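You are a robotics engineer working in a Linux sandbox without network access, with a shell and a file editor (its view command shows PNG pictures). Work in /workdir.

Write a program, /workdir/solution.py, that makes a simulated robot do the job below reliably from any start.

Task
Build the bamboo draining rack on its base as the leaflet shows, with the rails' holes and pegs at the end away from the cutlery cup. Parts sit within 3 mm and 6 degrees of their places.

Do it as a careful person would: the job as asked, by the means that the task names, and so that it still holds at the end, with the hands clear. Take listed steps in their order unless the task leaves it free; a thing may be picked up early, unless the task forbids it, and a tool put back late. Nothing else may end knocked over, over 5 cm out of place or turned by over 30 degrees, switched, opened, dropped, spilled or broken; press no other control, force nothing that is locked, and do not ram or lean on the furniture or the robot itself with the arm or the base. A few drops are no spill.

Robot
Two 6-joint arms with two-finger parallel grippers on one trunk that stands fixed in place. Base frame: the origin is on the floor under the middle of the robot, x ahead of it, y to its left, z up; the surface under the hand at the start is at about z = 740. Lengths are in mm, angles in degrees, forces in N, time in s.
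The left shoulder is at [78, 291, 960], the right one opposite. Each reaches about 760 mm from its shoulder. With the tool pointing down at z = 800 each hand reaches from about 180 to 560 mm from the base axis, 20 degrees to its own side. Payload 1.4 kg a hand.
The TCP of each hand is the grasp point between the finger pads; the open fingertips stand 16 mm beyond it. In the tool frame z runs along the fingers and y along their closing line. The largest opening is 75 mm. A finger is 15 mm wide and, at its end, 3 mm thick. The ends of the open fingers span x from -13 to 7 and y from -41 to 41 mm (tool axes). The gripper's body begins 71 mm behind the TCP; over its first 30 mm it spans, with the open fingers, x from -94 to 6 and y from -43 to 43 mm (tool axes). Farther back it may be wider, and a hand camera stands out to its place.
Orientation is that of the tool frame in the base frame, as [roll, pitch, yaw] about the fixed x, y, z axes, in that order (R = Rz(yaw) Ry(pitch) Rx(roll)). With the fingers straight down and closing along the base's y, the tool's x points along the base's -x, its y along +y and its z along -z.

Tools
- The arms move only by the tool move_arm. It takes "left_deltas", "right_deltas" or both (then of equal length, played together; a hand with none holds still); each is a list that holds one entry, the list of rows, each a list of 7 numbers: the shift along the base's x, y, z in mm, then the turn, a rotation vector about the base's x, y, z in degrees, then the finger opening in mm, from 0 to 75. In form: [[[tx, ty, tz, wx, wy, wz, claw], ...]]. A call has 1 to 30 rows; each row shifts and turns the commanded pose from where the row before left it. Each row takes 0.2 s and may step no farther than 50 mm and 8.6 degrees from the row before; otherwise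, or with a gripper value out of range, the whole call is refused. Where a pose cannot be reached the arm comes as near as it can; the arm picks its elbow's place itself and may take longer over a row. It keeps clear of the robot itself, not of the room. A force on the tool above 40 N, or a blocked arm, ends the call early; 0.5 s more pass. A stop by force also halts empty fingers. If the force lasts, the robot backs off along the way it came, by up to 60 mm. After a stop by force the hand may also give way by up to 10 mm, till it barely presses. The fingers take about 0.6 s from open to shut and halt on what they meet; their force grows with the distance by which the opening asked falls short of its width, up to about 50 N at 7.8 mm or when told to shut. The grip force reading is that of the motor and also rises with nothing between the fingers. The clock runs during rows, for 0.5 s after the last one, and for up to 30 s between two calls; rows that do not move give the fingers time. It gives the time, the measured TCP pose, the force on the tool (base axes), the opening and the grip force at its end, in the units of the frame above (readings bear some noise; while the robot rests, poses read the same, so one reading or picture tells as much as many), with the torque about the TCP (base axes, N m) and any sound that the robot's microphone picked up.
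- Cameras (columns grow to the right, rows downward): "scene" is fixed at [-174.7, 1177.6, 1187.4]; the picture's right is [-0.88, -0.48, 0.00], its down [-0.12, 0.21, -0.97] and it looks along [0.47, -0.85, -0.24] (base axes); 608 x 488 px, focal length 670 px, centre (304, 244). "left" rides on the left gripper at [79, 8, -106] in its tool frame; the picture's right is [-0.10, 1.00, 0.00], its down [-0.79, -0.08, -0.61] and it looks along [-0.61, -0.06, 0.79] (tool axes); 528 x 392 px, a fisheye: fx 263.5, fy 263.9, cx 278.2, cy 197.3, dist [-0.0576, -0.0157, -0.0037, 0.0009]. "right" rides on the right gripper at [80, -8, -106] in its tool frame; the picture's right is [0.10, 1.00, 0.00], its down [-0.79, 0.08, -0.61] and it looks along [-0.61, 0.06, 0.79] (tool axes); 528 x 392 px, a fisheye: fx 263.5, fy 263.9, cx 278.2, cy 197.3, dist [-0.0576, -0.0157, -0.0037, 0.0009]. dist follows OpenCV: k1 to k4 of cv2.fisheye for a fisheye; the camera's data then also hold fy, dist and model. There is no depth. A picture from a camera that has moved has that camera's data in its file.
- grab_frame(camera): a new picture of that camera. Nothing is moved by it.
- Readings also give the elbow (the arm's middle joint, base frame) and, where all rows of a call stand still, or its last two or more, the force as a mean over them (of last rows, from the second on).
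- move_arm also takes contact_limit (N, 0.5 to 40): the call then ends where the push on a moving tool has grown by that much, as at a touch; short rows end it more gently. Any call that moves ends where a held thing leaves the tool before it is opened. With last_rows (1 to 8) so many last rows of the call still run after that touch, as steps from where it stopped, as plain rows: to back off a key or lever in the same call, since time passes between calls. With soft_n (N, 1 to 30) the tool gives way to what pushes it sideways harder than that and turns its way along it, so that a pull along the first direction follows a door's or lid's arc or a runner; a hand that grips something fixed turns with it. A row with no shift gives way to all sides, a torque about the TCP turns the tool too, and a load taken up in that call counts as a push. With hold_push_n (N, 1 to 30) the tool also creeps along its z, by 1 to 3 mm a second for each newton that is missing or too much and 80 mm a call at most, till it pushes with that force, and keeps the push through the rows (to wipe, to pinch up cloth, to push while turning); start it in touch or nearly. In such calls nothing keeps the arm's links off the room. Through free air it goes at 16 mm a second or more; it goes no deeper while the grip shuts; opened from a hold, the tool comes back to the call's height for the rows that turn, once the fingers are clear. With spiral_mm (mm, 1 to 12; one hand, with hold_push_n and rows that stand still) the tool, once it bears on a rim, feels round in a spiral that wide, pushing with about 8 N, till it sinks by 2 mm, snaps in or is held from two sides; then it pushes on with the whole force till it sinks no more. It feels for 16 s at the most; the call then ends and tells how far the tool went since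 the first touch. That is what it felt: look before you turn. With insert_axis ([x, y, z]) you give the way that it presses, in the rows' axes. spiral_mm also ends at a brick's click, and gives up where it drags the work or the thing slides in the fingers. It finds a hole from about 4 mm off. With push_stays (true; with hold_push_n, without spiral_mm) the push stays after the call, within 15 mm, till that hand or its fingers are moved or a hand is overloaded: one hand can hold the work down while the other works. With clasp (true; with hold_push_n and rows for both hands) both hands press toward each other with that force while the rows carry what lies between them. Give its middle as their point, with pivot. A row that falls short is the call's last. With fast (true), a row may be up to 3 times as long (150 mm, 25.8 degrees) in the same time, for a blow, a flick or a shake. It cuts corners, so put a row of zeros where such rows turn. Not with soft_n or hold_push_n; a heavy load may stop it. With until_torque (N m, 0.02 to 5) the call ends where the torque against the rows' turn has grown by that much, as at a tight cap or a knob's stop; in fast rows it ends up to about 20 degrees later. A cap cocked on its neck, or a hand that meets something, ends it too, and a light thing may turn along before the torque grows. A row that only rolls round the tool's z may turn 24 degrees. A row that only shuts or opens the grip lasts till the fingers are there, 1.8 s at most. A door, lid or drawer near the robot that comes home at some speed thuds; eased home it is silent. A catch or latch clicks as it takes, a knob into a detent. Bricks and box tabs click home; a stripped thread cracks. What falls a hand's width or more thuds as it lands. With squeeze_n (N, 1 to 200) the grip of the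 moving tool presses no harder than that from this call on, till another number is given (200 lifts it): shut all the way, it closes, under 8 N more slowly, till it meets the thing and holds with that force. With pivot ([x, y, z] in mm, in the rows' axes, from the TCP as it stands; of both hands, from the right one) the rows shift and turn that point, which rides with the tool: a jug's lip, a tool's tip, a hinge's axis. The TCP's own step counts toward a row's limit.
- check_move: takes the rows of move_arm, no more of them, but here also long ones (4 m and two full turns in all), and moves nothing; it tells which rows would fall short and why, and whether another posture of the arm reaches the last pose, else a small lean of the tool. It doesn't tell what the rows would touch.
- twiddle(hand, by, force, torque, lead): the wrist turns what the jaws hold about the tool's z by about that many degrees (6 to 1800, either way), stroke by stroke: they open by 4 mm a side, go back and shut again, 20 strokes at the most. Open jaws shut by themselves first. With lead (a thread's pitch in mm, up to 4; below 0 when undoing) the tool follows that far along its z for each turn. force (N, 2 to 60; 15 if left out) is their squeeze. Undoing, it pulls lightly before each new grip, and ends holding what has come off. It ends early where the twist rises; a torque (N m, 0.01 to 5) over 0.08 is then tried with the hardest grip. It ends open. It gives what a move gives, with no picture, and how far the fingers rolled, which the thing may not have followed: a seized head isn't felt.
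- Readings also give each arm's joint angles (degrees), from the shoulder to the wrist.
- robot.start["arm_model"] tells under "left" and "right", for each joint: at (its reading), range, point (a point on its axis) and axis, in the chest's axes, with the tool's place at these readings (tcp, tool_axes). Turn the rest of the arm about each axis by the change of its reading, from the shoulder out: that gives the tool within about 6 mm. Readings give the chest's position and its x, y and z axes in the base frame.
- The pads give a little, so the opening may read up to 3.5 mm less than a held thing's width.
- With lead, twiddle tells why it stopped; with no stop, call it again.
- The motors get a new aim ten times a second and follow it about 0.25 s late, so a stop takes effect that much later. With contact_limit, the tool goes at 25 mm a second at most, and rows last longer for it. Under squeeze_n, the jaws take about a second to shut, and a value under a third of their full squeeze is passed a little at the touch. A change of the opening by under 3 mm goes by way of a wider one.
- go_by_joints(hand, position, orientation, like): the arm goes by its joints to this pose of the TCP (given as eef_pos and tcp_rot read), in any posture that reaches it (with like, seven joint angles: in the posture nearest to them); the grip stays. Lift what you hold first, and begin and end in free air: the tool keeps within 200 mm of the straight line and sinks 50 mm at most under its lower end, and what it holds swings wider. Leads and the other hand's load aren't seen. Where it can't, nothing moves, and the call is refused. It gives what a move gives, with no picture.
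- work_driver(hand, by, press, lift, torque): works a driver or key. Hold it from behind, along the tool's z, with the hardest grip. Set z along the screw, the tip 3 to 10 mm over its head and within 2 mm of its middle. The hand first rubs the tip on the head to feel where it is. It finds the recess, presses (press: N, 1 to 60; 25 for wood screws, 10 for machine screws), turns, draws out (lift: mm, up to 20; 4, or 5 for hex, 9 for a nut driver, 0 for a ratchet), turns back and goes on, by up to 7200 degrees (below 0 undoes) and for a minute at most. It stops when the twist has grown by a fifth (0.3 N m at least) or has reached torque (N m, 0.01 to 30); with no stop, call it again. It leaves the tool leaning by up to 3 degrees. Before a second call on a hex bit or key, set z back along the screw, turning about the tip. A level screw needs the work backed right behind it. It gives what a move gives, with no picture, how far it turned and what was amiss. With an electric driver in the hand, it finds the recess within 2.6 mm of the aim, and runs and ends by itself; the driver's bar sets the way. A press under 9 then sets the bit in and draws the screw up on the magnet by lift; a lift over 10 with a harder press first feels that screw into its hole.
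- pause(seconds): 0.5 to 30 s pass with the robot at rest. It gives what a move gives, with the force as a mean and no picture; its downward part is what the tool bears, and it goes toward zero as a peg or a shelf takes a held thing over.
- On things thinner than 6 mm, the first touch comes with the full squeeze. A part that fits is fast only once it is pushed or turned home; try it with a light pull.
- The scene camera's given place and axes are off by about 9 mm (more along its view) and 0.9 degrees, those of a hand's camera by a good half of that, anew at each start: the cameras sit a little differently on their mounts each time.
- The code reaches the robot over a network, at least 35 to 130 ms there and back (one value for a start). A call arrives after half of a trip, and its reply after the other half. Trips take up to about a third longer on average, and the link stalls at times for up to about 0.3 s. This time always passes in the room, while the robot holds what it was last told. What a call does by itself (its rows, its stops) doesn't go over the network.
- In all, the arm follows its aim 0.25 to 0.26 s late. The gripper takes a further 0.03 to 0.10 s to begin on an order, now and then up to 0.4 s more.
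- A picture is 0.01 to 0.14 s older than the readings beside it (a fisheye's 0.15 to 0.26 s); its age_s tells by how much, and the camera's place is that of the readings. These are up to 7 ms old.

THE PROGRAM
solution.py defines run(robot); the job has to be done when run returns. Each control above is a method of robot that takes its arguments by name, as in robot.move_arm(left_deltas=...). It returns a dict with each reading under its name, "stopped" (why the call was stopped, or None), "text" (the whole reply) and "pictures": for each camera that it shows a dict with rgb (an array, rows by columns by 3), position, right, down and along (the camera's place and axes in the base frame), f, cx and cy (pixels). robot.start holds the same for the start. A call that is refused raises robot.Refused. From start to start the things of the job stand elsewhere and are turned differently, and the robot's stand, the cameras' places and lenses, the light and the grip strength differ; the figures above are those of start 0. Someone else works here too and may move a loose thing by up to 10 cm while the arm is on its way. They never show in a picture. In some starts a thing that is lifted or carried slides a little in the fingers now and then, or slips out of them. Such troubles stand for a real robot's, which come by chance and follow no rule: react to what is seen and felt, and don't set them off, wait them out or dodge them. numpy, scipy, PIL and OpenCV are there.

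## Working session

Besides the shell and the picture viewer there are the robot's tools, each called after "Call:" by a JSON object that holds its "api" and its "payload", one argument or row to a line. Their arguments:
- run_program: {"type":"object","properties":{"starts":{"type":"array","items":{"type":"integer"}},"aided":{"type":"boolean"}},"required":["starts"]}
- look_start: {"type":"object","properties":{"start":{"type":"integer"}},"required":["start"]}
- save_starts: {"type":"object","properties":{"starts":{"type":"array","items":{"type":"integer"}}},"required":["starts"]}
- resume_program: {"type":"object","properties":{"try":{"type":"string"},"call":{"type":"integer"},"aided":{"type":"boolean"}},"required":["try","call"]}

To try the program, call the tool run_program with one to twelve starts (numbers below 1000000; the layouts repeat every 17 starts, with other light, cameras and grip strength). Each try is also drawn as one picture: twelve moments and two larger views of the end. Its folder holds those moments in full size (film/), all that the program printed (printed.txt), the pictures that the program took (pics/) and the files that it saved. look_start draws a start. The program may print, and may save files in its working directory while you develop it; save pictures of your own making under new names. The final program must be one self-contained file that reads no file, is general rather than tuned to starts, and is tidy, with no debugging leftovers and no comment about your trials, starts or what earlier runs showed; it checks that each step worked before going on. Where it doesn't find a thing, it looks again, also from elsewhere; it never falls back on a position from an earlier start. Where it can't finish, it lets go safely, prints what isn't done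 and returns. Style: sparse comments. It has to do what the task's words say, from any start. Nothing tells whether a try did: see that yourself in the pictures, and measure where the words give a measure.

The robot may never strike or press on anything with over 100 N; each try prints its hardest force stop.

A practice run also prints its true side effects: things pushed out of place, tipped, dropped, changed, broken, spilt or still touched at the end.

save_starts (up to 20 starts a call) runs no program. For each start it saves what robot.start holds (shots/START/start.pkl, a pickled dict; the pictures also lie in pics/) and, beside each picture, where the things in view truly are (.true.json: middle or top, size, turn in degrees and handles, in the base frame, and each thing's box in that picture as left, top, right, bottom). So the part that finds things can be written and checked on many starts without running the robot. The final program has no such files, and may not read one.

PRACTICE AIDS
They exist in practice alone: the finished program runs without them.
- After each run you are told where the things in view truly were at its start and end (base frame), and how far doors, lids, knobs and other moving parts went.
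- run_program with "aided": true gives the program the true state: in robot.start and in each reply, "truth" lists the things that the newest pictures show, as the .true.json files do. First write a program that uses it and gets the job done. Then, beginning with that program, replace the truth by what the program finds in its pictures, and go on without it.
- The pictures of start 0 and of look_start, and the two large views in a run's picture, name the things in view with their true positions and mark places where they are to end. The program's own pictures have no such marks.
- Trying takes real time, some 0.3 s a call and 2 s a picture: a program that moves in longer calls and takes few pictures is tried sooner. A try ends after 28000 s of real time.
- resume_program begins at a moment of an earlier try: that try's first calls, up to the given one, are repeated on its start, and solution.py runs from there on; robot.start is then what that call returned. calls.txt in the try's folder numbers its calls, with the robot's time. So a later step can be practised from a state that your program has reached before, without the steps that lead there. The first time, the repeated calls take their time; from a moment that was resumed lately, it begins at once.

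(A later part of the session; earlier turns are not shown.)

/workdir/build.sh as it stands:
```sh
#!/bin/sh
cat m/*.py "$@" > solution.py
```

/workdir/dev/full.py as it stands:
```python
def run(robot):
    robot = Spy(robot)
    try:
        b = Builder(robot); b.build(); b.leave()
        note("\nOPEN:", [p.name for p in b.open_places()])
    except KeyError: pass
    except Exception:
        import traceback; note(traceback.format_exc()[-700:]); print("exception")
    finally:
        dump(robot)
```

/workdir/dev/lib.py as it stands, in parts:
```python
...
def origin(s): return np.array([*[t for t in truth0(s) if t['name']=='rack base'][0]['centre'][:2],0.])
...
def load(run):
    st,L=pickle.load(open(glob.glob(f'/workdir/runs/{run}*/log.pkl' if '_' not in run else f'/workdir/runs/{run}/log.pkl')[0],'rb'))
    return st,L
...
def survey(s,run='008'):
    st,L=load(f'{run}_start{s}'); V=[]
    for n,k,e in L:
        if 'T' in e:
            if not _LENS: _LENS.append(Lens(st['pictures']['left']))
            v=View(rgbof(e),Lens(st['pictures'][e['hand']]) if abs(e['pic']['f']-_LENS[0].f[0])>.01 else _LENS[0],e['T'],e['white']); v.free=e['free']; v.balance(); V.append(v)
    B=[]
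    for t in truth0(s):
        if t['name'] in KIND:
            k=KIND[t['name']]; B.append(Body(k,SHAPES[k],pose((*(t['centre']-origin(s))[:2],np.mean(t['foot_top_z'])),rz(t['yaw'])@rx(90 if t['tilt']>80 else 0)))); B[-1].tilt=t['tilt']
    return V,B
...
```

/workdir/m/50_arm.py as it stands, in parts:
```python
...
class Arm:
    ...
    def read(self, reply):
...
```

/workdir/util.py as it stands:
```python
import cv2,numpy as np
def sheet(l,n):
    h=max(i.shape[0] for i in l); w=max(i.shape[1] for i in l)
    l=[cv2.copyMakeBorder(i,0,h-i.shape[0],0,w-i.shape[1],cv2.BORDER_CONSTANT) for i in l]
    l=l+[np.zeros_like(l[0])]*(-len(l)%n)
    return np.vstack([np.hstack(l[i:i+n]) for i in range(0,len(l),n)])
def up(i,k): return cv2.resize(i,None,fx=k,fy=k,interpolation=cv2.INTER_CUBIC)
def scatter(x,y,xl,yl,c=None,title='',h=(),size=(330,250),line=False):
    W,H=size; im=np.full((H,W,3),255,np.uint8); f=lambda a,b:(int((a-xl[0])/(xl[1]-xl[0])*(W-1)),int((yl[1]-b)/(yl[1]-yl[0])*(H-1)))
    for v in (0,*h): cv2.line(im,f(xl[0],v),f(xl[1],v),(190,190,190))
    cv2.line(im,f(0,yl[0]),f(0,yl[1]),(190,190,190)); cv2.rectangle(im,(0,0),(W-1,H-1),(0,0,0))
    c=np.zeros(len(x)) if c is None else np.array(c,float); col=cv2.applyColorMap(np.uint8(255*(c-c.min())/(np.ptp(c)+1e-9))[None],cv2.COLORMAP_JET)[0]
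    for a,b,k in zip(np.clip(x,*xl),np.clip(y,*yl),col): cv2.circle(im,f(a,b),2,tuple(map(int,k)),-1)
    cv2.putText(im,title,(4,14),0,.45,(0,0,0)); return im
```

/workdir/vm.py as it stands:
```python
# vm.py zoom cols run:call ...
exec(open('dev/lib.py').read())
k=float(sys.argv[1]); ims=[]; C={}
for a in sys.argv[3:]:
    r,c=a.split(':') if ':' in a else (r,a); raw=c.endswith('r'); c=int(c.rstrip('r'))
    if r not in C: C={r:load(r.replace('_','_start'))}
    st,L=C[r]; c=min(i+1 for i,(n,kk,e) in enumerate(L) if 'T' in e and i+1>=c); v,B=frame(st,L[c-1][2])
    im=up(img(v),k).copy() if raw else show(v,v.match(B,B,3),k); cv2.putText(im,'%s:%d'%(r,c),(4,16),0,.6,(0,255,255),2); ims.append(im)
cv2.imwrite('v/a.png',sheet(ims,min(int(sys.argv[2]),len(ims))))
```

Call:
{"api": "run_program", "payload": {
  "starts": [302,307,308,309,310,311,313,314,319,336,70001,654321]
}}

```text
start 302: the program ran to its end; ended at 574 s after 290 calls; force stops 0; side effects: none; picture: runs/027_start302/film.png
truly, at the start (base frame, mm): bamboo end piece middle [278.0, -131.0, 774.0], turned 71.0 degrees; drilled bamboo rail middle [413.0, 233.0, 768.0], turned 163.0 degrees; brown peg middle [469.0, -190.0, 794.0], turned 90.0 degrees; brown peg middle [524.0, -190.0, 794.0], turned 90.0 degrees; brown peg middle [469.0, -240.0, 794.0], turned 90.0 degrees; bamboo end piece middle [621.0, -297.0, 762.0], turned -71.0 degrees; drilled bamboo rail middle [412.0, 359.0, 768.0], turned -6.0 degrees; brown peg middle [524.0, -240.0, 794.0], turned 90.0 degrees; brown peg middle [469.0, -290.0, 794.0], turned 90.0 degrees; brown peg middle [524.0, -290.0, 794.0], turned 90.0 degrees; cutlery cup middle [314.0, -310.0, 794.0], turned -90.0 degrees; cup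 divider middle [389.0, -310.0, 804.0], turned -90.0 degrees; rack base middle [424.0, 15.0, 760.0], turned -90.0 degrees; white parts board middle [404.0, 15.0, 755.0], turned -90.0 degrees; rack leaflet middle [683.0, 48.0, 873.0], turned -91.0 degrees
truly, at the end (base frame, mm): bamboo end piece middle [424.0, -109.0, 778.0], turned 0.0 degrees; drilled bamboo rail middle [467.0, 16.0, 797.0], turned -90.0 degrees; brown peg middle [466.0, 16.0, 837.0], turned 120.0 degrees; brown peg middle [467.0, 106.0, 837.0], turned 120.0 degrees; brown peg middle [383.0, 106.0, 837.0], turned 121.0 degrees; bamboo end piece middle [425.0, 141.0, 778.0], turned 0.0 degrees; drilled bamboo rail middle [383.0, 16.0, 797.0], turned -90.0 degrees; brown peg middle [382.0, 16.0, 837.0], turned 90.0 degrees; brown peg middle [467.0, 61.0, 837.0], turned 135.0 degrees; brown peg middle [383.0, 60.0, 837.0], turned 165.0 degrees; cutlery cup middle [424.0, -53.0, 798.0], turned -90.0 degrees; cup divider middle [424.0, -53.0, 812.0], turned 0.0 degrees; red napkin middle [612.0, 530.0, 755.0], its own corners [[661.0, 568.0, 741.0], [715.0, 516.0, 741.0], [564.0, 431.0, 746.0], [530.0, 632.0, 741.0]], 35% lying open
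the cup isn't where it was
the rack is built

start 307: the program ran to its end; ended at 622 s after 317 calls; force stops 0; side effects: none; picture: runs/027_start307/film.png
truly, at the start (base frame, mm): bamboo end piece middle [284.0, 39.0, 774.0], turned 65.0 degrees; drilled bamboo rail middle [404.0, 225.0, 768.0], turned 0.0 degrees; brown peg middle [469.0, -190.0, 794.0], turned 90.0 degrees; brown peg middle [524.0, -190.0, 794.0], turned 90.0 degrees; brown peg middle [469.0, -240.0, 794.0], turned 90.0 degrees; bamboo end piece middle [517.0, -385.0, 770.0], turned -35.0 degrees; drilled bamboo rail middle [435.0, 360.0, 768.0], turned -3.0 degrees; brown peg middle [524.0, -240.0, 794.0], turned 90.0 degrees; brown peg middle [469.0, -290.0, 794.0], turned 90.0 degrees; brown peg middle [524.0, -290.0, 794.0], turned 90.0 degrees; cutlery cup middle [314.0, -310.0, 794.0], turned -90.0 degrees; cup divider middle [389.0, -310.0, 804.0], turned -90.0 degrees; rack base middle [424.0, 15.0, 760.0], turned -90.0 degrees; white parts board middle [404.0, 15.0, 755.0], turned -90.0 degrees; rack leaflet middle [692.0, 100.0, 873.0], turned -94.0 degrees
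truly, at the end (base frame, mm): bamboo end piece middle [425.0, 141.0, 778.0], turned -180.0 degrees; drilled bamboo rail middle [383.0, 15.0, 797.0], turned -90.0 degrees; brown peg middle [467.0, 61.0, 837.0], turned 135.0 degrees; brown peg middle [467.0, 106.0, 837.0], turned 121.0 degrees; brown peg middle [383.0, 105.0, 837.0], turned 120.0 degrees; bamboo end piece middle [425.0, -109.0, 778.0], turned 0.0 degrees; drilled bamboo rail middle [467.0, 16.0, 797.0], turned -90.0 degrees; brown peg middle [383.0, 15.0, 837.0], turned 90.0 degrees; brown peg middle [467.0, 16.0, 837.0], turned 120.0 degrees; brown peg middle [383.0, 60.0, 837.0], turned 165.0 degrees; cutlery cup middle [425.0, -53.0, 798.0], turned 90.0 degrees; cup divider middle [425.0, -53.0, 812.0], turned 0.0 degrees; red napkin middle [612.0, 530.0, 755.0], its own corners [[661.0, 568.0, 741.0], [715.0, 516.0, 741.0], [564.0, 431.0, 746.0], [530.0, 632.0, 741.0]], 35% lying open
the rail slipped out of the left hand
the rack is built

start 308: the program ran to its end; ended at 547 s after 274 calls; force stops 0; side effects: none; picture: runs/027_start308/film.png
truly, at the start (base frame, mm): bamboo end piece middle [371.0, -395.0, 762.0], turned -12.0 degrees; drilled bamboo rail middle [454.0, 225.0, 768.0], turned 0.0 degrees; brown peg middle [519.0, -190.0, 794.0], turned 90.0 degrees; brown peg middle [574.0, -190.0, 794.0], turned 90.0 degrees; brown peg middle [519.0, -240.0, 794.0], turned 90.0 degrees; bamboo end piece middle [277.0, -239.0, 762.0], turned -96.0 degrees; drilled bamboo rail middle [454.0, 300.0, 768.0], turned 0.0 degrees; brown peg middle [574.0, -240.0, 794.0], turned 90.0 degrees; brown peg middle [519.0, -290.0, 794.0], turned 90.0 degrees;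 brown peg middle [574.0, -290.0, 794.0], turned 90.0 degrees; cutlery cup middle [364.0, -310.0, 794.0], turned -90.0 degrees; cup divider middle [439.0, -310.0, 804.0], turned -90.0 degrees; white parts board middle [454.0, 15.0, 755.0], turned -90.0 degrees; rack base middle [474.0, 15.0, 760.0], turned -90.0 degrees
truly, at the end (base frame, mm): bamboo end piece middle [475.0, -109.0, 778.0], turned 0.0 degrees; drilled bamboo rail middle [433.0, 16.0, 797.0], turned -90.0 degrees; brown peg middle [517.0, 105.0, 837.0], turned 120.0 degrees; brown peg middle [517.0, 61.0, 837.0], turned 120.0 degrees; brown peg middle [433.0, 15.0, 837.0], turned 90.0 degrees; bamboo end piece middle [475.0, 141.0, 778.0], turned 0.0 degrees; drilled bamboo rail middle [517.0, 16.0, 797.0], turned -90.0 degrees; brown peg middle [433.0, 106.0, 837.0], turned 135.0 degrees; brown peg middle [517.0, 16.0, 837.0], turned 120.0 degrees; brown peg middle [433.0, 61.0, 837.0], turned 149.0 degrees; cutlery cup middle [475.0, -53.0, 798.0], turned 90.0 degrees; cup divider middle [475.0, -54.0, 812.0], turned 0.0 degrees
the rack is built

start 309: the program ran to its end; ended at 556 s after 285 calls; force stops 0; side effects: none; picture: runs/027_start309/film.png
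truly, at the start (base frame, mm): bamboo end piece middle [297.0, -116.0, 774.0], turned -74.0 degrees; drilled bamboo rail middle [404.0, 275.0, 768.0], turned 0.0 degrees; brown peg middle [469.0, -140.0, 794.0], turned 90.0 degrees; brown peg middle [524.0, -140.0, 794.0], turned 90.0 degrees; brown peg middle [469.0, -190.0, 794.0], turned 90.0 degrees; bamboo end piece middle [497.0, -346.0, 746.0], turned -163.0 degrees; drilled bamboo rail middle [366.0, 348.0, 768.0], turned 171.0 degrees; brown peg middle [524.0, -190.0, 794.0], turned 90.0 degrees; brown peg middle [469.0, -240.0, 794.0], turned 90.0 degrees; brown peg middle [524.0, -240.0, 794.0], turned 90.0 degrees; cutlery cup middle [314.0, -260.0, 794.0], turned -90.0 degrees; cup divider middle [389.0, -260.0, 804.0], turned -90.0 degrees; rack base middle [424.0, 65.0, 760.0], turned -90.0 degrees; white parts board middle [404.0, 65.0, 755.0], turned -90.0 degrees
truly, at the end (base frame, mm): bamboo end piece middle [425.0, -60.0, 778.0], turned 180.0 degrees; drilled bamboo rail middle [383.0, 65.0, 797.0], turned -90.0 degrees; brown peg middle [467.0, 154.0, 837.0], turned 120.0 degrees; brown peg middle [468.0, 65.0, 837.0], turned 135.0 degrees; brown peg middle [467.0, 109.0, 837.0], turned 104.0 degrees; bamboo end piece middle [425.0, 190.0, 778.0], turned 180.0 degrees; drilled bamboo rail middle [467.0, 65.0, 797.0], turned -90.0 degrees; brown peg middle [384.0, 110.0, 837.0], turned 150.0 degrees; brown peg middle [383.0, 155.0, 837.0], turned 135.0 degrees; brown peg middle [383.0, 65.0, 837.0], turned 135.0 degrees; cutlery cup middle [424.0, -3.0, 798.0], turned -90.0 degrees; cup divider middle [424.0, -4.0, 812.0], turned -180.0 degrees; rack base middle [424.0, 65.0, 760.0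], turned -90.0 degrees; red napkin middle [612.0, 580.0, 755.0], its own corners [[661.0, 618.0, 741.0], [715.0, 566.0, 741.0], [564.0, 481.0, 746.0], [530.0, 682.0, 741.0]], 35% lying open; white parts board middle [404.0, 65.0, 755.0], turned -90.0 degrees
the rack is built

start 310: the program ran to its end; ended at 562 s after 294 calls; force stops 0; side effects: none; picture: runs/027_start310/film.png
truly, at the start (base frame, mm): bamboo end piece middle [339.0, -35.0, 774.0], turned -180.0 degrees; drilled bamboo rail middle [404.0, 375.0, 768.0], turned 0.0 degrees; brown peg middle [469.0, -40.0, 794.0], turned 90.0 degrees; brown peg middle [524.0, -40.0, 794.0], turned 90.0 degrees; brown peg middle [469.0, -90.0, 794.0], turned 90.0 degrees; bamboo end piece middle [268.0, 233.0, 774.0], turned -82.0 degrees; drilled bamboo rail middle [455.0, 456.0, 768.0], turned 169.0 degrees; brown peg middle [524.0, -90.0, 794.0], turned 90.0 degrees; brown peg middle [469.0, -140.0, 794.0], turned 90.0 degrees; brown peg middle [524.0, -140.0, 794.0], turned 90.0 degrees; cutlery cup middle [314.0, -160.0, 794.0], turned -90.0 degrees; cup divider middle [389.0, -160.0, 804.0], turned -90.0 degrees; rack base middle [424.0, 165.0, 760.0], turned -90.0 degrees; white parts board middle [404.0, 165.0, 755.0], turned -90.0 degrees; rack leaflet middle [703.0, 131.0, 873.0], turned -84.0 degrees
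truly, at the end (base frame, mm): bamboo end piece middle [425.0, 290.0, 778.0], turned -180.0 degrees; drilled bamboo rail middle [383.0, 165.0, 797.0], turned -90.0 degrees; brown peg middle [467.0, 255.0, 837.0], turned 135.0 degrees; brown peg middle [467.0, 165.0, 837.0], turned 120.0 degrees; brown peg middle [467.0, 210.0, 837.0], turned 135.0 degrees; bamboo end piece middle [425.0, 40.0, 778.0], turned 0.0 degrees; drilled bamboo rail middle [467.0, 165.0, 797.0], turned -90.0 degrees; brown peg middle [383.0, 255.0, 837.0], turned 121.0 degrees; brown peg middle [384.0, 210.0, 837.0], turned 134.0 degrees; brown peg middle [383.0, 165.0, 837.0], turned 121.0 degrees; cutlery cup middle [425.0, 96.0, 798.0], turned -90.0 degrees; cup divider middle [426.0, 96.0, 812.0], turned 0.0 degrees; rack base middle [425.0, 165.0, 760.0], turned -90.0 degrees; white parts board middle [404.0, 165.0, 755.0], turned -90.0 degrees
the left hand doesn't get round the peg
the rack is built

start 311: the program ran to its end; ended at 640 s after 323 calls; force stops 0; side effects: none; picture: runs/027_start311/film.png
truly, at the start (base frame, mm): bamboo end piece middle [446.0, -221.0, 774.0], turned 5.0 degrees; drilled bamboo rail middle [354.0, 325.0, 768.0], turned 0.0 degrees; brown peg middle [419.0, -90.0, 794.0], turned 90.0 degrees; brown peg middle [474.0, -90.0, 794.0], turned 90.0 degrees; brown peg middle [419.0, -140.0, 794.0], turned 90.0 degrees; bamboo end piece middle [289.0, -140.0, 774.0], turned -180.0 degrees; drilled bamboo rail middle [385.0, 406.0, 768.0], turned 171.0 degrees; brown peg middle [474.0, -140.0, 794.0], turned 90.0 degrees; brown peg middle [419.0, -190.0, 794.0], turned 90.0 degrees; brown peg middle [474.0, -190.0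, 794.0], turned 90.0 degrees; cutlery cup middle [264.0, -210.0, 794.0], turned -90.0 degrees; cup divider middle [339.0, -210.0, 804.0], turned -90.0 degrees; rack base middle [374.0, 115.0, 760.0], turned -90.0 degrees; white parts board middle [354.0, 115.0, 755.0], turned -90.0 degrees; rack leaflet middle [663.0, 113.0, 873.0], turned -80.0 degrees
truly, at the end (base frame, mm): bamboo end piece middle [375.0, 240.0, 778.0], turned 0.0 degrees; drilled bamboo rail middle [334.0, 115.0, 797.0], turned -90.0 degrees; brown peg middle [418.0, 205.0, 837.0], turned 120.0 degrees; brown peg middle [418.0, 160.0, 837.0], turned 135.0 degrees; brown peg middle [418.0, 114.0, 837.0], turned 135.0 degrees; bamboo end piece middle [375.0, -10.0, 778.0], turned 180.0 degrees; drilled bamboo rail middle [418.0, 115.0, 797.0], turned -90.0 degrees; brown peg middle [334.0, 204.0, 837.0], turned 120.0 degrees; brown peg middle [334.0, 159.0, 837.0], turned 135.0 degrees; brown peg middle [334.0, 115.0, 837.0], turned 150.0 degrees; cutlery cup middle [375.0, 47.0, 798.0], turned -90.0 degrees; cup divider middle [375.0, 47.0, 812.0], turned -180.0 degrees; rack base middle [375.0, 115.0, 760.0], turned -90.0 degrees; white parts board middle [354.0, 115.0, 755.0], turned -90.0 degrees; red napkin middle [562.0, 630.0, 755.0], its own corners [[611.0, 669.0, 741.0], [665.0, 616.0, 741.0], [514.0, 531.0, 746.0], [480.0, 732.0, 741.0]], 35% lying open
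the far peg 3 doesn't go in
the rack is built

start 313: the program ran to its end; ended at 542 s after 282 calls; force stops 0; side effects: none; picture: runs/027_start313/film.png
truly, at the start (base frame, mm): bamboo end piece middle [538.0, -307.0, 746.0], turned 95.0 degrees; drilled bamboo rail middle [354.0, 275.0, 768.0], turned 0.0 degrees; brown peg middle [419.0, -140.0, 794.0], turned 90.0 degrees; brown peg middle [474.0, -140.0, 794.0], turned 90.0 degrees; brown peg middle [419.0, -190.0, 794.0], turned 90.0 degrees; bamboo end piece middle [274.0, -150.0, 774.0], turned 13.0 degrees; drilled bamboo rail middle [321.0, 427.0, 768.0], turned 56.0 degrees; brown peg middle [474.0, -190.0, 794.0], turned 90.0 degrees; brown peg middle [419.0, -240.0, 794.0], turned 90.0 degrees; brown peg middle [474.0, -240.0, 794.0], turned 90.0 degrees; cutlery cup middle [244.0, -267.0, 794.0], turned -169.0 degrees; cup divider middle [339.0, -260.0, 804.0], turned -90.0 degrees; rack base middle [374.0, 65.0, 760.0], turned -90.0 degrees; white parts board middle [354.0, 65.0, 755.0], turned -90.0 degrees; rack leaflet middle [637.0, 32.0, 873.0], turned -91.0 degrees
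truly, at the end (base frame, mm): bamboo end piece middle [375.0, 190.0, 778.0], turned 0.0 degrees; drilled bamboo rail middle [417.0, 65.0, 797.0], turned -90.0 degrees; brown peg middle [417.0, 155.0, 837.0], turned 120.0 degrees; brown peg middle [417.0, 109.0, 837.0], turned 120.0 degrees; brown peg middle [417.0, 64.0, 837.0], turned 120.0 degrees; bamboo end piece middle [375.0, -60.0, 778.0], turned 0.0 degrees; drilled bamboo rail middle [333.0, 65.0, 797.0], turned -90.0 degrees; brown peg middle [332.0, 110.0, 837.0], turned 149.0 degrees; brown peg middle [333.0, 155.0, 837.0], turned 135.0 degrees; brown peg middle [333.0, 65.0, 837.0], turned 165.0 degrees; cutlery cup middle [374.0, -3.0, 798.0], turned 90.0 degrees; cup divider middle [373.0, -3.0, 812.0], turned 180.0 degrees; red napkin middle [562.0, 580.0, 755.0], its own corners [[611.0, 618.0, 741.0], [665.0, 566.0, 741.0], [514.0, 481.0, 746.0], [480.0, 682.0, 741.0]], 35% lying open; rack base middle [374.0, 65.0, 760.0], turned -90.0 degrees; white parts board middle [354.0, 65.0, 755.0], turned -90.0 degrees
the rack is built

start 314: the program ran to its end; ended at 1313 s after 638 calls; force stops 0; side effects: drain peg3 on the floor; picture: runs/027_start314/film.png
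truly, at the start (base frame, mm): bamboo end piece middle [639.0, -299.0, 770.0], turned 154.0 degrees; drilled bamboo rail middle [454.0, 275.0, 768.0], turned 0.0 degrees; brown peg middle [519.0, -140.0, 794.0], turned 90.0 degrees; brown peg middle [574.0, -140.0, 794.0], turned 90.0 degrees; brown peg middle [519.0, -190.0, 794.0], turned 90.0 degrees; bamboo end piece middle [331.0, -103.0, 774.0], turned 86.0 degrees; drilled bamboo rail middle [454.0, 350.0, 768.0], turned 0.0 degrees; brown peg middle [574.0, -190.0, 794.0], turned 90.0 degrees; brown peg middle [519.0, -240.0, 794.0], turned 90.0 degrees; brown peg middle [574.0, -240.0, 794.0], turned 90.0 degrees; cutlery cup middle [326.0, -268.0, 794.0], turned 129.0 degrees; cup divider middle [439.0, -260.0, 804.0], turned -90.0 degrees; rack base middle [474.0, 65.0, 760.0], turned -90.0 degrees; white parts board middle [454.0, 65.0, 755.0], turned -90.0 degrees; rack leaflet middle [753.0, 45.0, 873.0], turned -91.0 degrees
truly, at the end (base frame, mm): bamboo end piece middle [475.0, 191.0, 778.0], turned 180.0 degrees; drilled bamboo rail middle [517.0, 66.0, 797.0], turned -90.0 degrees; brown peg middle [517.0, 156.0, 837.0], turned 90.0 degrees; brown peg middle [517.0, 111.0, 837.0], turned 120.0 degrees; brown peg middle [518.0, 66.0, 837.0], turned 135.0 degrees; bamboo end piece middle [475.0, -59.0, 778.0], turned 0.0 degrees; drilled bamboo rail middle [433.0, 66.0, 797.0], turned -90.0 degrees; brown peg middle [310.0, 140.0, 6.0], turned 91.0 degrees; brown peg middle [434.0, 156.0, 837.0], turned 150.0 degrees; brown peg middle [434.0, 111.0, 837.0], turned 150.0 degrees; cutlery cup middle [326.0, -268.0, 794.0], turned 129.0 degrees; cup divider middle [439.0, -260.0, 804.0],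 turned -90.0 degrees; rack base middle [475.0, 65.0, 760.0], turned -90.0 degrees
the far peg 3 wasn't seen to sit home
the far peg 3 doesn't go in
the right arm didn't get to its place
the far peg 3 doesn't go in
no peg was found
no peg was found
no peg was found
the right arm didn't get to its place
the right arm didn't get to its place
no peg was found
no peg was found
no peg was found
no peg was found
no peg was found
not fitted: near peg 3, cup, divider

start 319: the program ran to its end; ended at 649 s after 320 calls; force stops 0; side effects: none; picture: runs/027_start319/film.png
truly, at the start (base frame, mm): bamboo end piece middle [278.0, -131.0, 774.0], turned 71.0 degrees; drilled bamboo rail middle [413.0, 233.0, 768.0], turned 163.0 degrees; brown peg middle [469.0, -190.0, 794.0], turned 90.0 degrees; brown peg middle [524.0, -190.0, 794.0], turned 90.0 degrees; brown peg middle [469.0, -240.0, 794.0], turned 90.0 degrees; bamboo end piece middle [621.0, -297.0, 762.0], turned -71.0 degrees; drilled bamboo rail middle [412.0, 359.0, 768.0], turned -6.0 degrees; brown peg middle [524.0, -240.0, 794.0], turned 90.0 degrees; brown peg middle [469.0, -290.0, 794.0], turned 90.0 degrees; brown peg middle [524.0, -290.0, 794.0], turned 90.0 degrees; cutlery cup middle [314.0, -310.0, 794.0], turned -90.0 degrees; cup divider middle [389.0, -310.0, 804.0], turned -90.0 degrees; rack base middle [424.0, 15.0, 760.0], turned -90.0 degrees; white parts board middle [404.0, 15.0, 755.0], turned -90.0 degrees; rack leaflet middle [683.0, 48.0, 873.0], turned -91.0 degrees
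truly, at the end (base frame, mm): bamboo end piece middle [425.0, -109.0, 778.0], turned 0.0 degrees; drilled bamboo rail middle [467.0, 15.0, 797.0], turned -90.0 degrees; brown peg middle [384.0, 105.0, 837.0], turned 120.0 degrees; brown peg middle [467.0, 105.0, 837.0], turned 121.0 degrees; brown peg middle [467.0, 60.0, 837.0], turned 120.0 degrees; bamboo end piece middle [425.0, 141.0, 778.0], turned 0.0 degrees; drilled bamboo rail middle [383.0, 15.0, 797.0], turned -90.0 degrees; brown peg middle [383.0, 15.0, 837.0], turned 90.0 degrees; brown peg middle [467.0, 15.0, 837.0], turned 135.0 degrees; brown peg middle [383.0, 60.0, 837.0], turned 165.0 degrees; cutlery cup middle [424.0, -53.0, 798.0], turned 90.0 degrees; cup divider middle [424.0, -53.0, 812.0], turned 0.0 degrees; red napkin middle [612.0, 530.0, 755.0], its own corners [[661.0, 568.0, 741.0], [715.0, 516.0, 741.0], [564.0, 431.0, 746.0], [530.0, 632.0, 741.0]], 35% lying open
the rail slipped out of the left hand
the rack is built

start 336: the program ran to its end; ended at 531 s after 280 calls; force stops 0; side effects: none; picture: runs/027_start336/film.png
truly, at the start (base frame, mm): bamboo end piece middle [278.0, -131.0, 774.0], turned 71.0 degrees; drilled bamboo rail middle [413.0, 233.0, 768.0], turned 163.0 degrees; brown peg middle [469.0, -190.0, 794.0], turned 90.0 degrees; brown peg middle [524.0, -190.0, 794.0], turned 90.0 degrees; brown peg middle [469.0, -240.0, 794.0], turned 90.0 degrees; bamboo end piece middle [621.0, -297.0, 762.0], turned -71.0 degrees; drilled bamboo rail middle [412.0, 359.0, 768.0], turned -6.0 degrees; brown peg middle [524.0, -240.0, 794.0], turned 90.0 degrees; brown peg middle [469.0, -290.0, 794.0], turned 90.0 degrees; brown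 peg middle [524.0, -290.0, 794.0], turned 90.0 degrees; cutlery cup middle [314.0, -310.0, 794.0], turned -90.0 degrees; cup divider middle [389.0, -310.0, 804.0], turned -90.0 degrees; rack base middle [424.0, 15.0, 760.0], turned -90.0 degrees; white parts board middle [404.0, 15.0, 755.0], turned -90.0 degrees; rack leaflet middle [683.0, 48.0, 873.0], turned -91.0 degrees
truly, at the end (base frame, mm): bamboo end piece middle [424.0, -109.0, 778.0], turned 0.0 degrees; drilled bamboo rail middle [467.0, 16.0, 797.0], turned -90.0 degrees; brown peg middle [467.0, 61.0, 837.0], turned 120.0 degrees; brown peg middle [467.0, 106.0, 837.0], turned 120.0 degrees; brown peg middle [383.0, 105.0, 837.0], turned 120.0 degrees; bamboo end piece middle [425.0, 141.0, 778.0], turned 0.0 degrees; drilled bamboo rail middle [383.0, 15.0, 797.0], turned -90.0 degrees; brown peg middle [383.0, 15.0, 837.0], turned 90.0 degrees; brown peg middle [467.0, 16.0, 837.0], turned 135.0 degrees; brown peg middle [383.0, 60.0, 837.0], turned 165.0 degrees; cutlery cup middle [424.0, -53.0, 798.0], turned 90.0 degrees; cup divider middle [424.0, -53.0, 812.0], turned 0.0 degrees; red napkin middle [612.0, 530.0, 755.0], its own corners [[661.0, 568.0, 741.0], [715.0, 516.0, 741.0], [564.0, 431.0, 746.0], [530.0, 632.0, 741.0]], 35% lying open
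the rack is built

start 70001: the program ran to its end; ended at 600 s after 304 calls; force stops 0; side effects: none; picture: runs/027_start70001/film.png
truly, at the start (base frame, mm): bamboo end piece middle [309.0, -331.0, 774.0], turned -97.0 degrees; drilled bamboo rail middle [454.0, 225.0, 768.0], turned 0.0 degrees; brown peg middle [519.0, -190.0, 794.0], turned 90.0 degrees; brown peg middle [574.0, -190.0, 794.0], turned 90.0 degrees; brown peg middle [519.0, -240.0, 794.0], turned 90.0 degrees; bamboo end piece middle [389.0, -240.0, 774.0], turned 180.0 degrees; drilled bamboo rail middle [493.0, 324.0, 768.0], turned 20.0 degrees; brown peg middle [574.0, -240.0, 794.0], turned 90.0 degrees; brown peg middle [519.0, -290.0, 794.0], turned 90.0 degrees; brown peg middle [574.0, -290.0, 794.0], turned 90.0 degrees; cutlery cup middle [364.0, -310.0, 794.0], turned -90.0 degrees; cup divider middle [439.0, -310.0, 804.0], turned -90.0 degrees; rack base middle [474.0, 15.0, 760.0], turned -90.0 degrees; white parts board middle [454.0, 15.0, 755.0], turned -90.0 degrees
truly, at the end (base frame, mm): bamboo end piece middle [475.0, 141.0, 778.0], turned 0.0 degrees; drilled bamboo rail middle [517.0, 16.0, 797.0], turned -90.0 degrees; brown peg middle [517.0, 106.0, 837.0], turned 120.0 degrees; brown peg middle [517.0, 61.0, 837.0], turned 105.0 degrees; brown peg middle [434.0, 106.0, 837.0], turned 120.0 degrees; bamboo end piece middle [475.0, -109.0, 778.0], turned 180.0 degrees; drilled bamboo rail middle [433.0, 15.0, 797.0], turned -90.0 degrees; brown peg middle [434.0, 61.0, 837.0], turned 135.0 degrees; brown peg middle [517.0, 16.0, 837.0], turned 120.0 degrees; brown peg middle [433.0, 15.0, 837.0], turned 105.0 degrees; cutlery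 cup middle [475.0, -53.0, 798.0], turned -90.0 degrees; cup divider middle [475.0, -54.0, 812.0], turned 0.0 degrees
the rack is built

start 654321: the program ran to its end; ended at 551 s after 295 calls; force stops 0; side effects: none; picture: runs/027_start654321/film.png
truly, at the start (base frame, mm): bamboo end piece middle [639.0, -299.0, 770.0], turned 154.0 degrees; drilled bamboo rail middle [454.0, 275.0, 768.0], turned 0.0 degrees; brown peg middle [519.0, -140.0, 794.0], turned 90.0 degrees; brown peg middle [574.0, -140.0, 794.0], turned 90.0 degrees; brown peg middle [519.0, -190.0, 794.0], turned 90.0 degrees; bamboo end piece middle [331.0, -103.0, 774.0], turned 86.0 degrees; drilled bamboo rail middle [454.0, 350.0, 768.0], turned 0.0 degrees; brown peg middle [574.0, -190.0, 794.0], turned 90.0 degrees; brown peg middle [519.0, -240.0, 794.0], turned 90.0 degrees; brown peg middle [574.0, -240.0, 794.0], turned 90.0 degrees; cutlery cup middle [326.0, -268.0, 794.0], turned 129.0 degrees; cup divider middle [439.0, -260.0, 804.0], turned -90.0 degrees; white parts board middle [454.0, 65.0, 755.0], turned -90.0 degrees; rack base middle [474.0, 65.0, 760.0], turned -90.0 degrees
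truly, at the end (base frame, mm): bamboo end piece middle [475.0, 191.0, 778.0], turned 180.0 degrees; drilled bamboo rail middle [517.0, 65.0, 797.0], turned -90.0 degrees; brown peg middle [517.0, 155.0, 837.0], turned 92.0 degrees; brown peg middle [517.0, 110.0, 837.0], turned 121.0 degrees; brown peg middle [434.0, 156.0, 837.0], turned 135.0 degrees; bamboo end piece middle [475.0, -59.0, 778.0], turned 0.0 degrees; drilled bamboo rail middle [433.0, 65.0, 797.0], turned -90.0 degrees; brown peg middle [518.0, 65.0, 837.0], turned 135.0 degrees; brown peg middle [434.0, 111.0, 837.0], turned 135.0 degrees; brown peg middle [434.0, 65.0, 837.0], turned 150.0 degrees; cutlery cup middle [474.0, -3.0, 798.0], turned 90.0 degrees; cup divider middle [475.0, -3.0, 812.0], turned -180.0 degrees; rack base middle [475.0, 65.0, 760.0], turned -90.0 degrees
the rack is built
```

```bash
cd /workdir && ./build.sh dev/hooks.py dev/full.py && ls runs/027_start314/pics | grep png | tr '\n' ' ' | sed 's/.png//g; s/_right/r/g; s/_left/l/g' | cut -c200-620; echo;  ls runs/027_start311/pics | grep png | tr '\n' ' ' | sed 's/.png//g; s/_right/r/g; s/_left/l/g' | cut -c200-520; cat > vp.py <<'E'
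# vp.py run zoom cols x0 x1 y0 y1 name...
import cv2,sys,numpy as np
run=sys.argv[1].replace('_','_start'); k=float(sys.argv[2]); cols=int(sys.argv[3]); x0,x1,y0,y1=map(int,sys.argv[4:8]); ims=[]
for n in sys.argv[8:]:
    im=cv2.imread('/workdir/runs/%s/pics/%s_%s.png'%(run,n[:-1],{'l':'left','r':'right'}[n[-1]]))[y0:y1,x0:x1]
    im=cv2.resize(im,None,fx=k,fy=k,interpolation=cv2.INTER_AREA if k<1 else cv2.INTER_CUBIC); cv2.putText(im,n,(3,18),0,.6,(0,255,255),2); ims.append(im)
ims+=[0*ims[0]]*(-len(ims)%cols)
cv2.imwrite('/workdir/v/a.png',np.vstack([np.hstack(ims[i:i+cols]) for i in range(0,len(ims),cols)]))
E
```

```text
 125l 126r 130l 132l 140l 141r 149l 150r 154r 156r 162r 163l 169r 170l 182r 183l 186r 188r 195r 196l 203r 204l 213r 214l 223r 224l 228r 229r 231r 234l 237l 239l 241l 246l 247r 256l 257r 268l 269r 280l 281r 293l 294r 308l 310l 314r 316r 320l 322l 325l 326r 336l 337r 347l 348r 359l 360r 371l 372r 384l 387l 390r 392r 400l 403l 406r 408r 410r 412r 417r 418l 428r 429l 432r 434r 441r 442l 450r 451l 454r 456r 461r 462l 469r 

 129l 130r 135l 137l 143l 144r 152l 153r 157l 159l 166l 167r 175l 176r 179l 182l 188l 189r 196l 197r 205l 206r 213l 214r 222l 223r 233l 235l 239r 241r 246l 247r 254l 255r 259l 261l 267l 268r 276l 277r 280l 282l 288l 289r 296l 297r 300r 303r 308r 309l 319r 320l 323r 325r 331r 332l 339r 340l 343r 345r 352r 353l 360r 361l 
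```

Call:
{"api": "run_program", "payload": {
  "starts": [314,311],
  "aided": true
}}

```text
start 314: the program ran to its end; ended at 918 s after 449 calls; force stops 0; side effects: none; picture: runs/028_start314/film.png
truly, at the start (base frame, mm): bamboo end piece middle [639.0, -299.0, 770.0], turned 154.0 degrees; drilled bamboo rail middle [454.0, 275.0, 768.0], turned 0.0 degrees; brown peg middle [519.0, -140.0, 794.0], turned 90.0 degrees; brown peg middle [574.0, -140.0, 794.0], turned 90.0 degrees; brown peg middle [519.0, -190.0, 794.0], turned 90.0 degrees; bamboo end piece middle [331.0, -103.0, 774.0], turned 86.0 degrees; drilled bamboo rail middle [454.0, 350.0, 768.0], turned 0.0 degrees; brown peg middle [574.0, -190.0, 794.0], turned 90.0 degrees; brown peg middle [519.0, -240.0, 794.0], turned 90.0 degrees; brown peg middle [574.0, -240.0, 794.0], turned 90.0 degrees; cutlery cup middle [326.0, -268.0, 794.0], turned 129.0 degrees; cup divider middle [439.0, -260.0, 804.0], turned -90.0 degrees; rack base middle [474.0, 65.0, 760.0], turned -90.0 degrees; white parts board middle [454.0, 65.0, 755.0], turned -90.0 degrees; rack leaflet middle [753.0, 45.0, 873.0], turned -91.0 degrees
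truly, at the end (base frame, mm): bamboo end piece middle [474.0, 190.0, 778.0], turned -180.0 degrees; drilled bamboo rail middle [517.0, 66.0, 797.0], turned -90.0 degrees; brown peg middle [517.0, 156.0, 837.0], turned 90.0 degrees; brown peg middle [517.0, 111.0, 837.0], turned 122.0 degrees; brown peg middle [432.0, 155.0, 837.0], turned 135.0 degrees; bamboo end piece middle [475.0, -60.0, 778.0], turned 0.0 degrees; drilled bamboo rail middle [432.0, 65.0, 797.0], turned -90.0 degrees; brown peg middle [517.0, 66.0, 837.0], turned 135.0 degrees; brown peg middle [432.0, 110.0, 837.0], turned 120.0 degrees; brown peg middle [432.0, 65.0, 837.0], turned 136.0 degrees; cutlery cup middle [475.0, -2.0, 798.0], turned 90.0 degrees; cup divider middle [476.0, -2.0, 812.0], turned -180.0 degrees; rack base middle [475.0, 65.0, 760.0], turned -90.0 degrees
the near peg 3 doesn't go in
the near peg 3 doesn't go in
cpu 71 s, sim 918 s, calls 449

start 311: the program ran to its end; ended at 563 s after 282 calls; force stops 0; side effects: none; picture: runs/028_start311/film.png
truly, at the start (base frame, mm): bamboo end piece middle [446.0, -221.0, 774.0], turned 5.0 degrees; drilled bamboo rail middle [354.0, 325.0, 768.0], turned 0.0 degrees; brown peg middle [419.0, -90.0, 794.0], turned 90.0 degrees; brown peg middle [474.0, -90.0, 794.0], turned 90.0 degrees; brown peg middle [419.0, -140.0, 794.0], turned 90.0 degrees; bamboo end piece middle [289.0, -140.0, 774.0], turned -180.0 degrees; drilled bamboo rail middle [385.0, 406.0, 768.0], turned 171.0 degrees; brown peg middle [474.0, -140.0, 794.0], turned 90.0 degrees; brown peg middle [419.0, -190.0, 794.0], turned 90.0 degrees; brown peg middle [474.0, -190.0, 794.0], turned 90.0 degrees; cutlery cup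 middle [264.0, -210.0, 794.0], turned -90.0 degrees; cup divider middle [339.0, -210.0, 804.0], turned -90.0 degrees; rack base middle [374.0, 115.0, 760.0], turned -90.0 degrees; white parts board middle [354.0, 115.0, 755.0], turned -90.0 degrees; rack leaflet middle [663.0, 113.0, 873.0], turned -80.0 degrees
truly, at the end (base frame, mm): bamboo end piece middle [375.0, 240.0, 778.0], turned 0.0 degrees; drilled bamboo rail middle [333.0, 115.0, 797.0], turned -90.0 degrees; brown peg middle [417.0, 206.0, 837.0], turned 121.0 degrees; brown peg middle [417.0, 116.0, 837.0], turned 135.0 degrees; brown peg middle [417.0, 161.0, 837.0], turned 135.0 degrees; bamboo end piece middle [375.0, -10.0, 778.0], turned -180.0 degrees; drilled bamboo rail middle [417.0, 115.0, 797.0], turned -90.0 degrees; brown peg middle [333.0, 204.0, 837.0], turned 120.0 degrees; brown peg middle [333.0, 159.0, 837.0], turned 135.0 degrees; brown peg middle [333.0, 114.0, 837.0], turned 150.0 degrees; cutlery cup middle [375.0, 46.0, 798.0], turned -90.0 degrees; cup divider middle [375.0, 46.0, 812.0], turned -180.0 degrees; rack base middle [374.0, 115.0, 760.0], turned -90.0 degrees; white parts board middle [354.0, 115.0, 755.0], turned -90.0 degrees; red napkin middle [562.0, 630.0, 755.0], its own corners [[611.0, 669.0, 741.0], [665.0, 616.0, 741.0], [514.0, 531.0, 746.0], [480.0, 732.0, 741.0]], 35% lying open
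cpu 65 s, sim 563 s, calls 282
```

```bash
cd /workdir && ./build.sh; grep -A12 "far peg 1" runs/028_start314/notes.txt | cut -c1-420; grep peg runs/028_start311/notes.txt | cut -c1-120; python3 vp.py 027_314 0.8 4 60 470 20 320 186r 188r 195r 196l 203r 204l 213r 214l 223r 224l 228r 231r
```

```text
@103 199s far peg 1 12 l t49 y-14>l t50 y-14 *1,-1 *1,0 *0,-1 *-1,-1 ok0.6 
@134 259s far peg 2 12 r t39 y14>r t40 y44 *2,0 *1,-1 *1,-2 ok0.7 
@160 306s far peg 3 12 r t39 y0>r t40 y45 *3,1 *-1,0 ok0.7 
@183 350s near peg 1 12 r t39 y0>r t39 y45 *-0,1 *3,2 *0,-0 *1,-1 ok0.7 
@210 400s near peg 2 12 r t29 y14>r t30 y45 *1,-1 *-0,-0 ok0.6 
@233 444s near peg 3 12 r t19 y0>r t19 y59 GRIP2 244 [0.8 7.1 0.9] *-1,1 *-1,1 GRIP2 253 [0.8 2.  0.2] *1,-1 *-0,-1 *-1,-1 *0,-1 *-1,-0 *-2,1 *-4,-0 *-1,1 *-0,0 GRIP2 285 [ 3.4  8.  -0.2] *-1,-1 *-3,-1 *-2,-1 
TROUBLE 294 the near peg 3 doesn't go in stock 4 missing [] 
@304 600s *-2,-1 *-1,-2 GRIP2 318 [ 1.7  5.9 -0.1] *-1,-0 *-0,-1 *-0,-3 *-0,-2 *-2,-2 *-3,-1 *-2,-2 *-0,-3 *-1,-3 *-2,-3 *-2,-1 *-3,-2 
TROUBLE 360 the near peg 3 doesn't go in stock 4 missing [] 
@370 758s stock 4 missing [] near peg 3 12 l t10 y-45>l t9 y-44 *0,1 ok0.8 
@403 823s cup 2.3 r t20 y39>r t19 y0 *0,-1 ok0.8 
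@423 861s divider 3 r t29 y89>r t29 y0 *-0,1 ok0.6 stock 2 missing [] 
OPEN: [] 
@110 215s far peg 1 12 l t19 y-45>l t19 y-14 *-0,-1 ok0.7 
@131 258s far peg 2 12 l t29 y-45>l t30 y0 *-1,-1 *-1,-0 ok0.8 
@154 303s far peg 3 12 l t30 y-45>l t30 y0 *-1,-1 *-1,-1 ok0.7 
@175 345s near peg 1 12 l t39 y-45>l t40 y-15 *-1,-1 ok0.8 
@195 388s near peg 2 12 l t39 y-59>l t39 y-15 *0,-1 ok0.7 
@216 428s near peg 3 12 r t19 y15>r t20 y75 *-1,-1 *-2,1 ok0.7 
```

View /workdir/v/a.png

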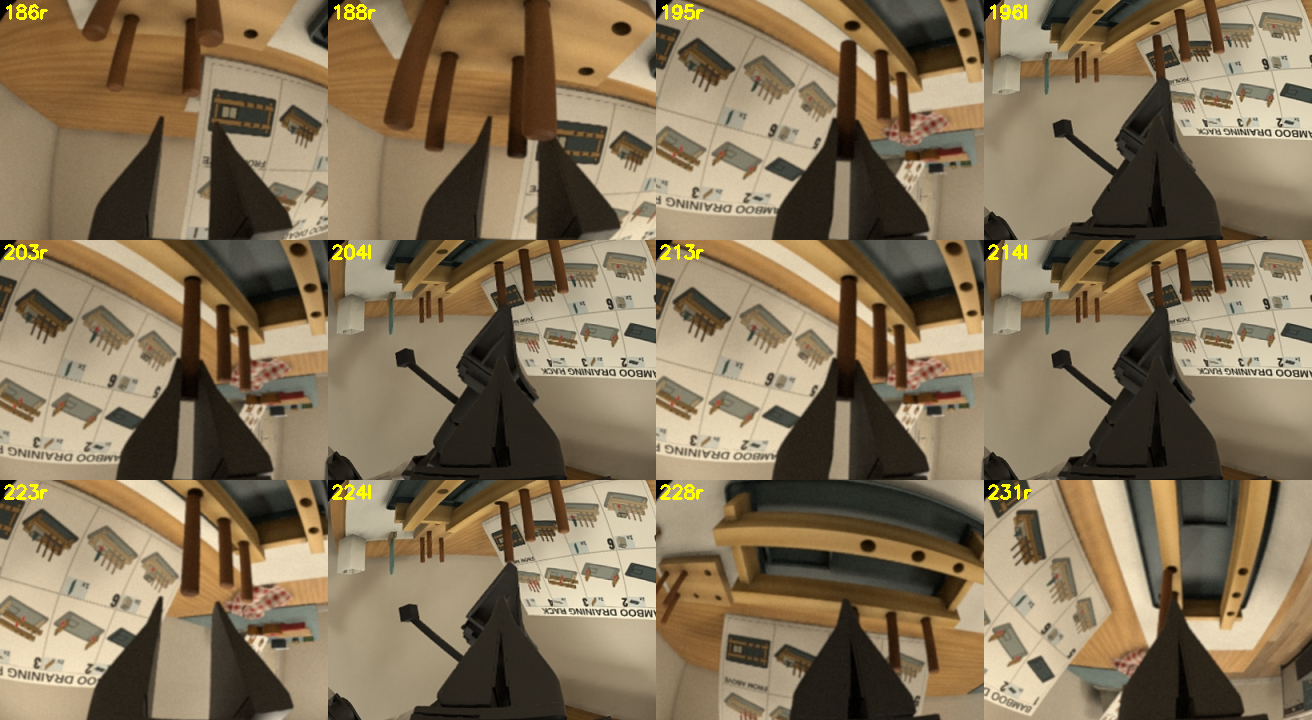

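```bash
cd /workdir && cat > t47.py <<'E'
exec(open('dev/lib.py').read())
run,a,b=sys.argv[1].replace('_','_start'),int(sys.argv[2]),int(sys.argv[3])
st,L=load(run); o=origin(int(run.split('start')[1]))
for i,(n,k,e) in enumerate(L[a-1:b],a):
    if 'T' in e:
        H=[T for kk,T,h in e['bodies'] if kk=='peg' and h]
        if not H: continue
        T=H[0]; t=min((t for t in e['truth'] if t['name']=='brown peg'),key=lambda t:np.linalg.norm(t['centre']-o-T[:3,3]))
        R=min((U for kk,U,h in e['bodies'] if kk=='rail'),key=lambda U:abs(U[0,3]-T[0,3])); r=min((t for t in e['truth'] if 'rail' in t['name']),key=lambda t:np.linalg.norm(t['centre']-o-R[:3,3]))
        print(i,e['hand'][0],'f%.2f'%e['fit'],'peg',T[:3,3].round(1),'ax',np.degrees(T[:2,2]).round(1),'true',t['centre']-o,t['tilt'],t['foot_top_z'],'rail',R[:3,3].round(1),r['centre']-o)
E
python3 t47.py 028_314 240 345; python3 vm.py 1.5 2 028_314:243 244
```

```text
243 r f0.70 peg [-41.2  -4.  862.9] ax [1.1 1.6] true [-42.  -4. 873.] 2 [830.0, 915.0] rail [-40.7   0.4 797. ] [-41.   1. 797.]
244 l f0.69 peg [-41.2  -4.  862.9] ax [1.1 1.6] true [-42.  -4. 873.] 2 [830.0, 915.0] rail [-40.7   0.4 797. ] [-41.   1. 797.]
252 r f0.70 peg [-40.7   1.3 849.9] ax [-0.1 -0. ] true [-40.   0. 862.] 1 [819.0, 904.0] rail [-40.5   2.3 797. ] [-41.   0. 797.]
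253 l f0.70 peg [-40.7   1.3 849.9] ax [-0.1 -0. ] true [-40.   0. 862.] 1 [819.0, 904.0] rail [-40.5   2.3 797. ] [-41.   0. 797.]
262 r f0.72 peg [-40.1   2.6 861.4] ax [-0.3 -0.1] true [-40.   2. 874.] 1 [832.0, 917.0] rail [-40.6   2.  797. ] [-41.   0. 797.]
263 l f0.69 peg [-40.1   2.6 861.4] ax [-0.3 -0.1] true [-40.   2. 874.] 1 [832.0, 917.0] rail [-40.6   2.  797. ] [-41.   0. 797.]
273 r f0.72 peg [-37.8   4.5 864. ] ax [-0.9 -0.7] true [-38.   3. 877.] 2 [835.0, 920.0] rail [-41.3   1.2 797. ] [-42.   0. 797.]
274 l f0.70 peg [-37.8   4.5 864. ] ax [-0.9 -0.7] true [-38.   3. 877.] 2 [835.0, 920.0] rail [-41.3   1.2 797. ] [-42.   0. 797.]
284 r f0.71 peg [-41.3   0.3 854.8] ax [-0.2 -0.2] true [-42.   0. 877.] 1 [834.0, 920.0] rail [-41.6   0.8 797. ] [-42.   0. 797.]
285 l f0.70 peg [-41.3   0.3 854.8] ax [-0.2 -0.2] true [-42.   0. 877.] 1 [834.0, 920.0] rail [-41.6   0.8 797. ] [-42.   0. 797.]
297 r f0.61 peg [-91.7  -6.1 866.8] ax [11.2 -0. ] true [-88.  -7. 889.] 11 [846.0, 932.0] rail [-40.5   1.  797. ] [-42.   0. 797.]
299 r f0.68 peg [-43.  -67.7 919.7] ax [-0.5  8.8] true [-43. -65. 941.] 8 [898.0, 984.0] rail [-41.    0.9 797. ] [-42.   0. 797.]
308 r f0.64 peg [-43.6   1.7 874.6] ax [ 0.4 -0.2] true [-43.   2. 897.] 0 [854.0, 939.0] rail [-41.6   0.7 797. ] [-42.   0. 797.]
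309 l f0.52 peg [-43.6   1.7 874.6] ax [ 0.4 -0.2] true [-43.   2. 897.] 0 [854.0, 939.0] rail [-41.6   0.7 797. ] [-42.   0. 797.]
317 r f0.65 peg [-42.8   0.3 855.7] ax [-0.   0.2] true [-43.   0. 884.] 0 [842.0, 927.0] rail [-42.2   0.1 797. ] [-42.   0. 797.]
318 l f0.53 peg [-42.8   0.3 855.7] ax [-0.   0.2] true [-43.   0. 884.] 0 [842.0, 927.0] rail [-42.2   0.1 797. ] [-42.   0. 797.]
328 r f0.64 peg [-41.6   1.3 860.7] ax [-0.4 -0.5] true [-42.   0. 889.] 1 [846.0, 931.0] rail [-41.9   0.2 797. ] [-42.   0. 797.]
329 l f0.53 peg [-41.6   1.3 860.7] ax [-0.4 -0.5] true [-42.   0. 889.] 1 [846.0, 931.0] rail [-41.9   0.2 797. ] [-42.   0. 797.]
339 r f0.65 peg [-40.1   2.  861.4] ax [-0.2 -0.4] true [-40.   1. 890.] 0 [847.0, 932.0] rail [-41.8   0.5 797. ] [-42.   0. 797.]
340 l f0.53 peg [-40.1   2.  861.4] ax [-0.2 -0.4] true [-40.   1. 890.] 0 [847.0, 932.0] rail [-41.8   0.5 797. ] [-42.   0. 797.]
```

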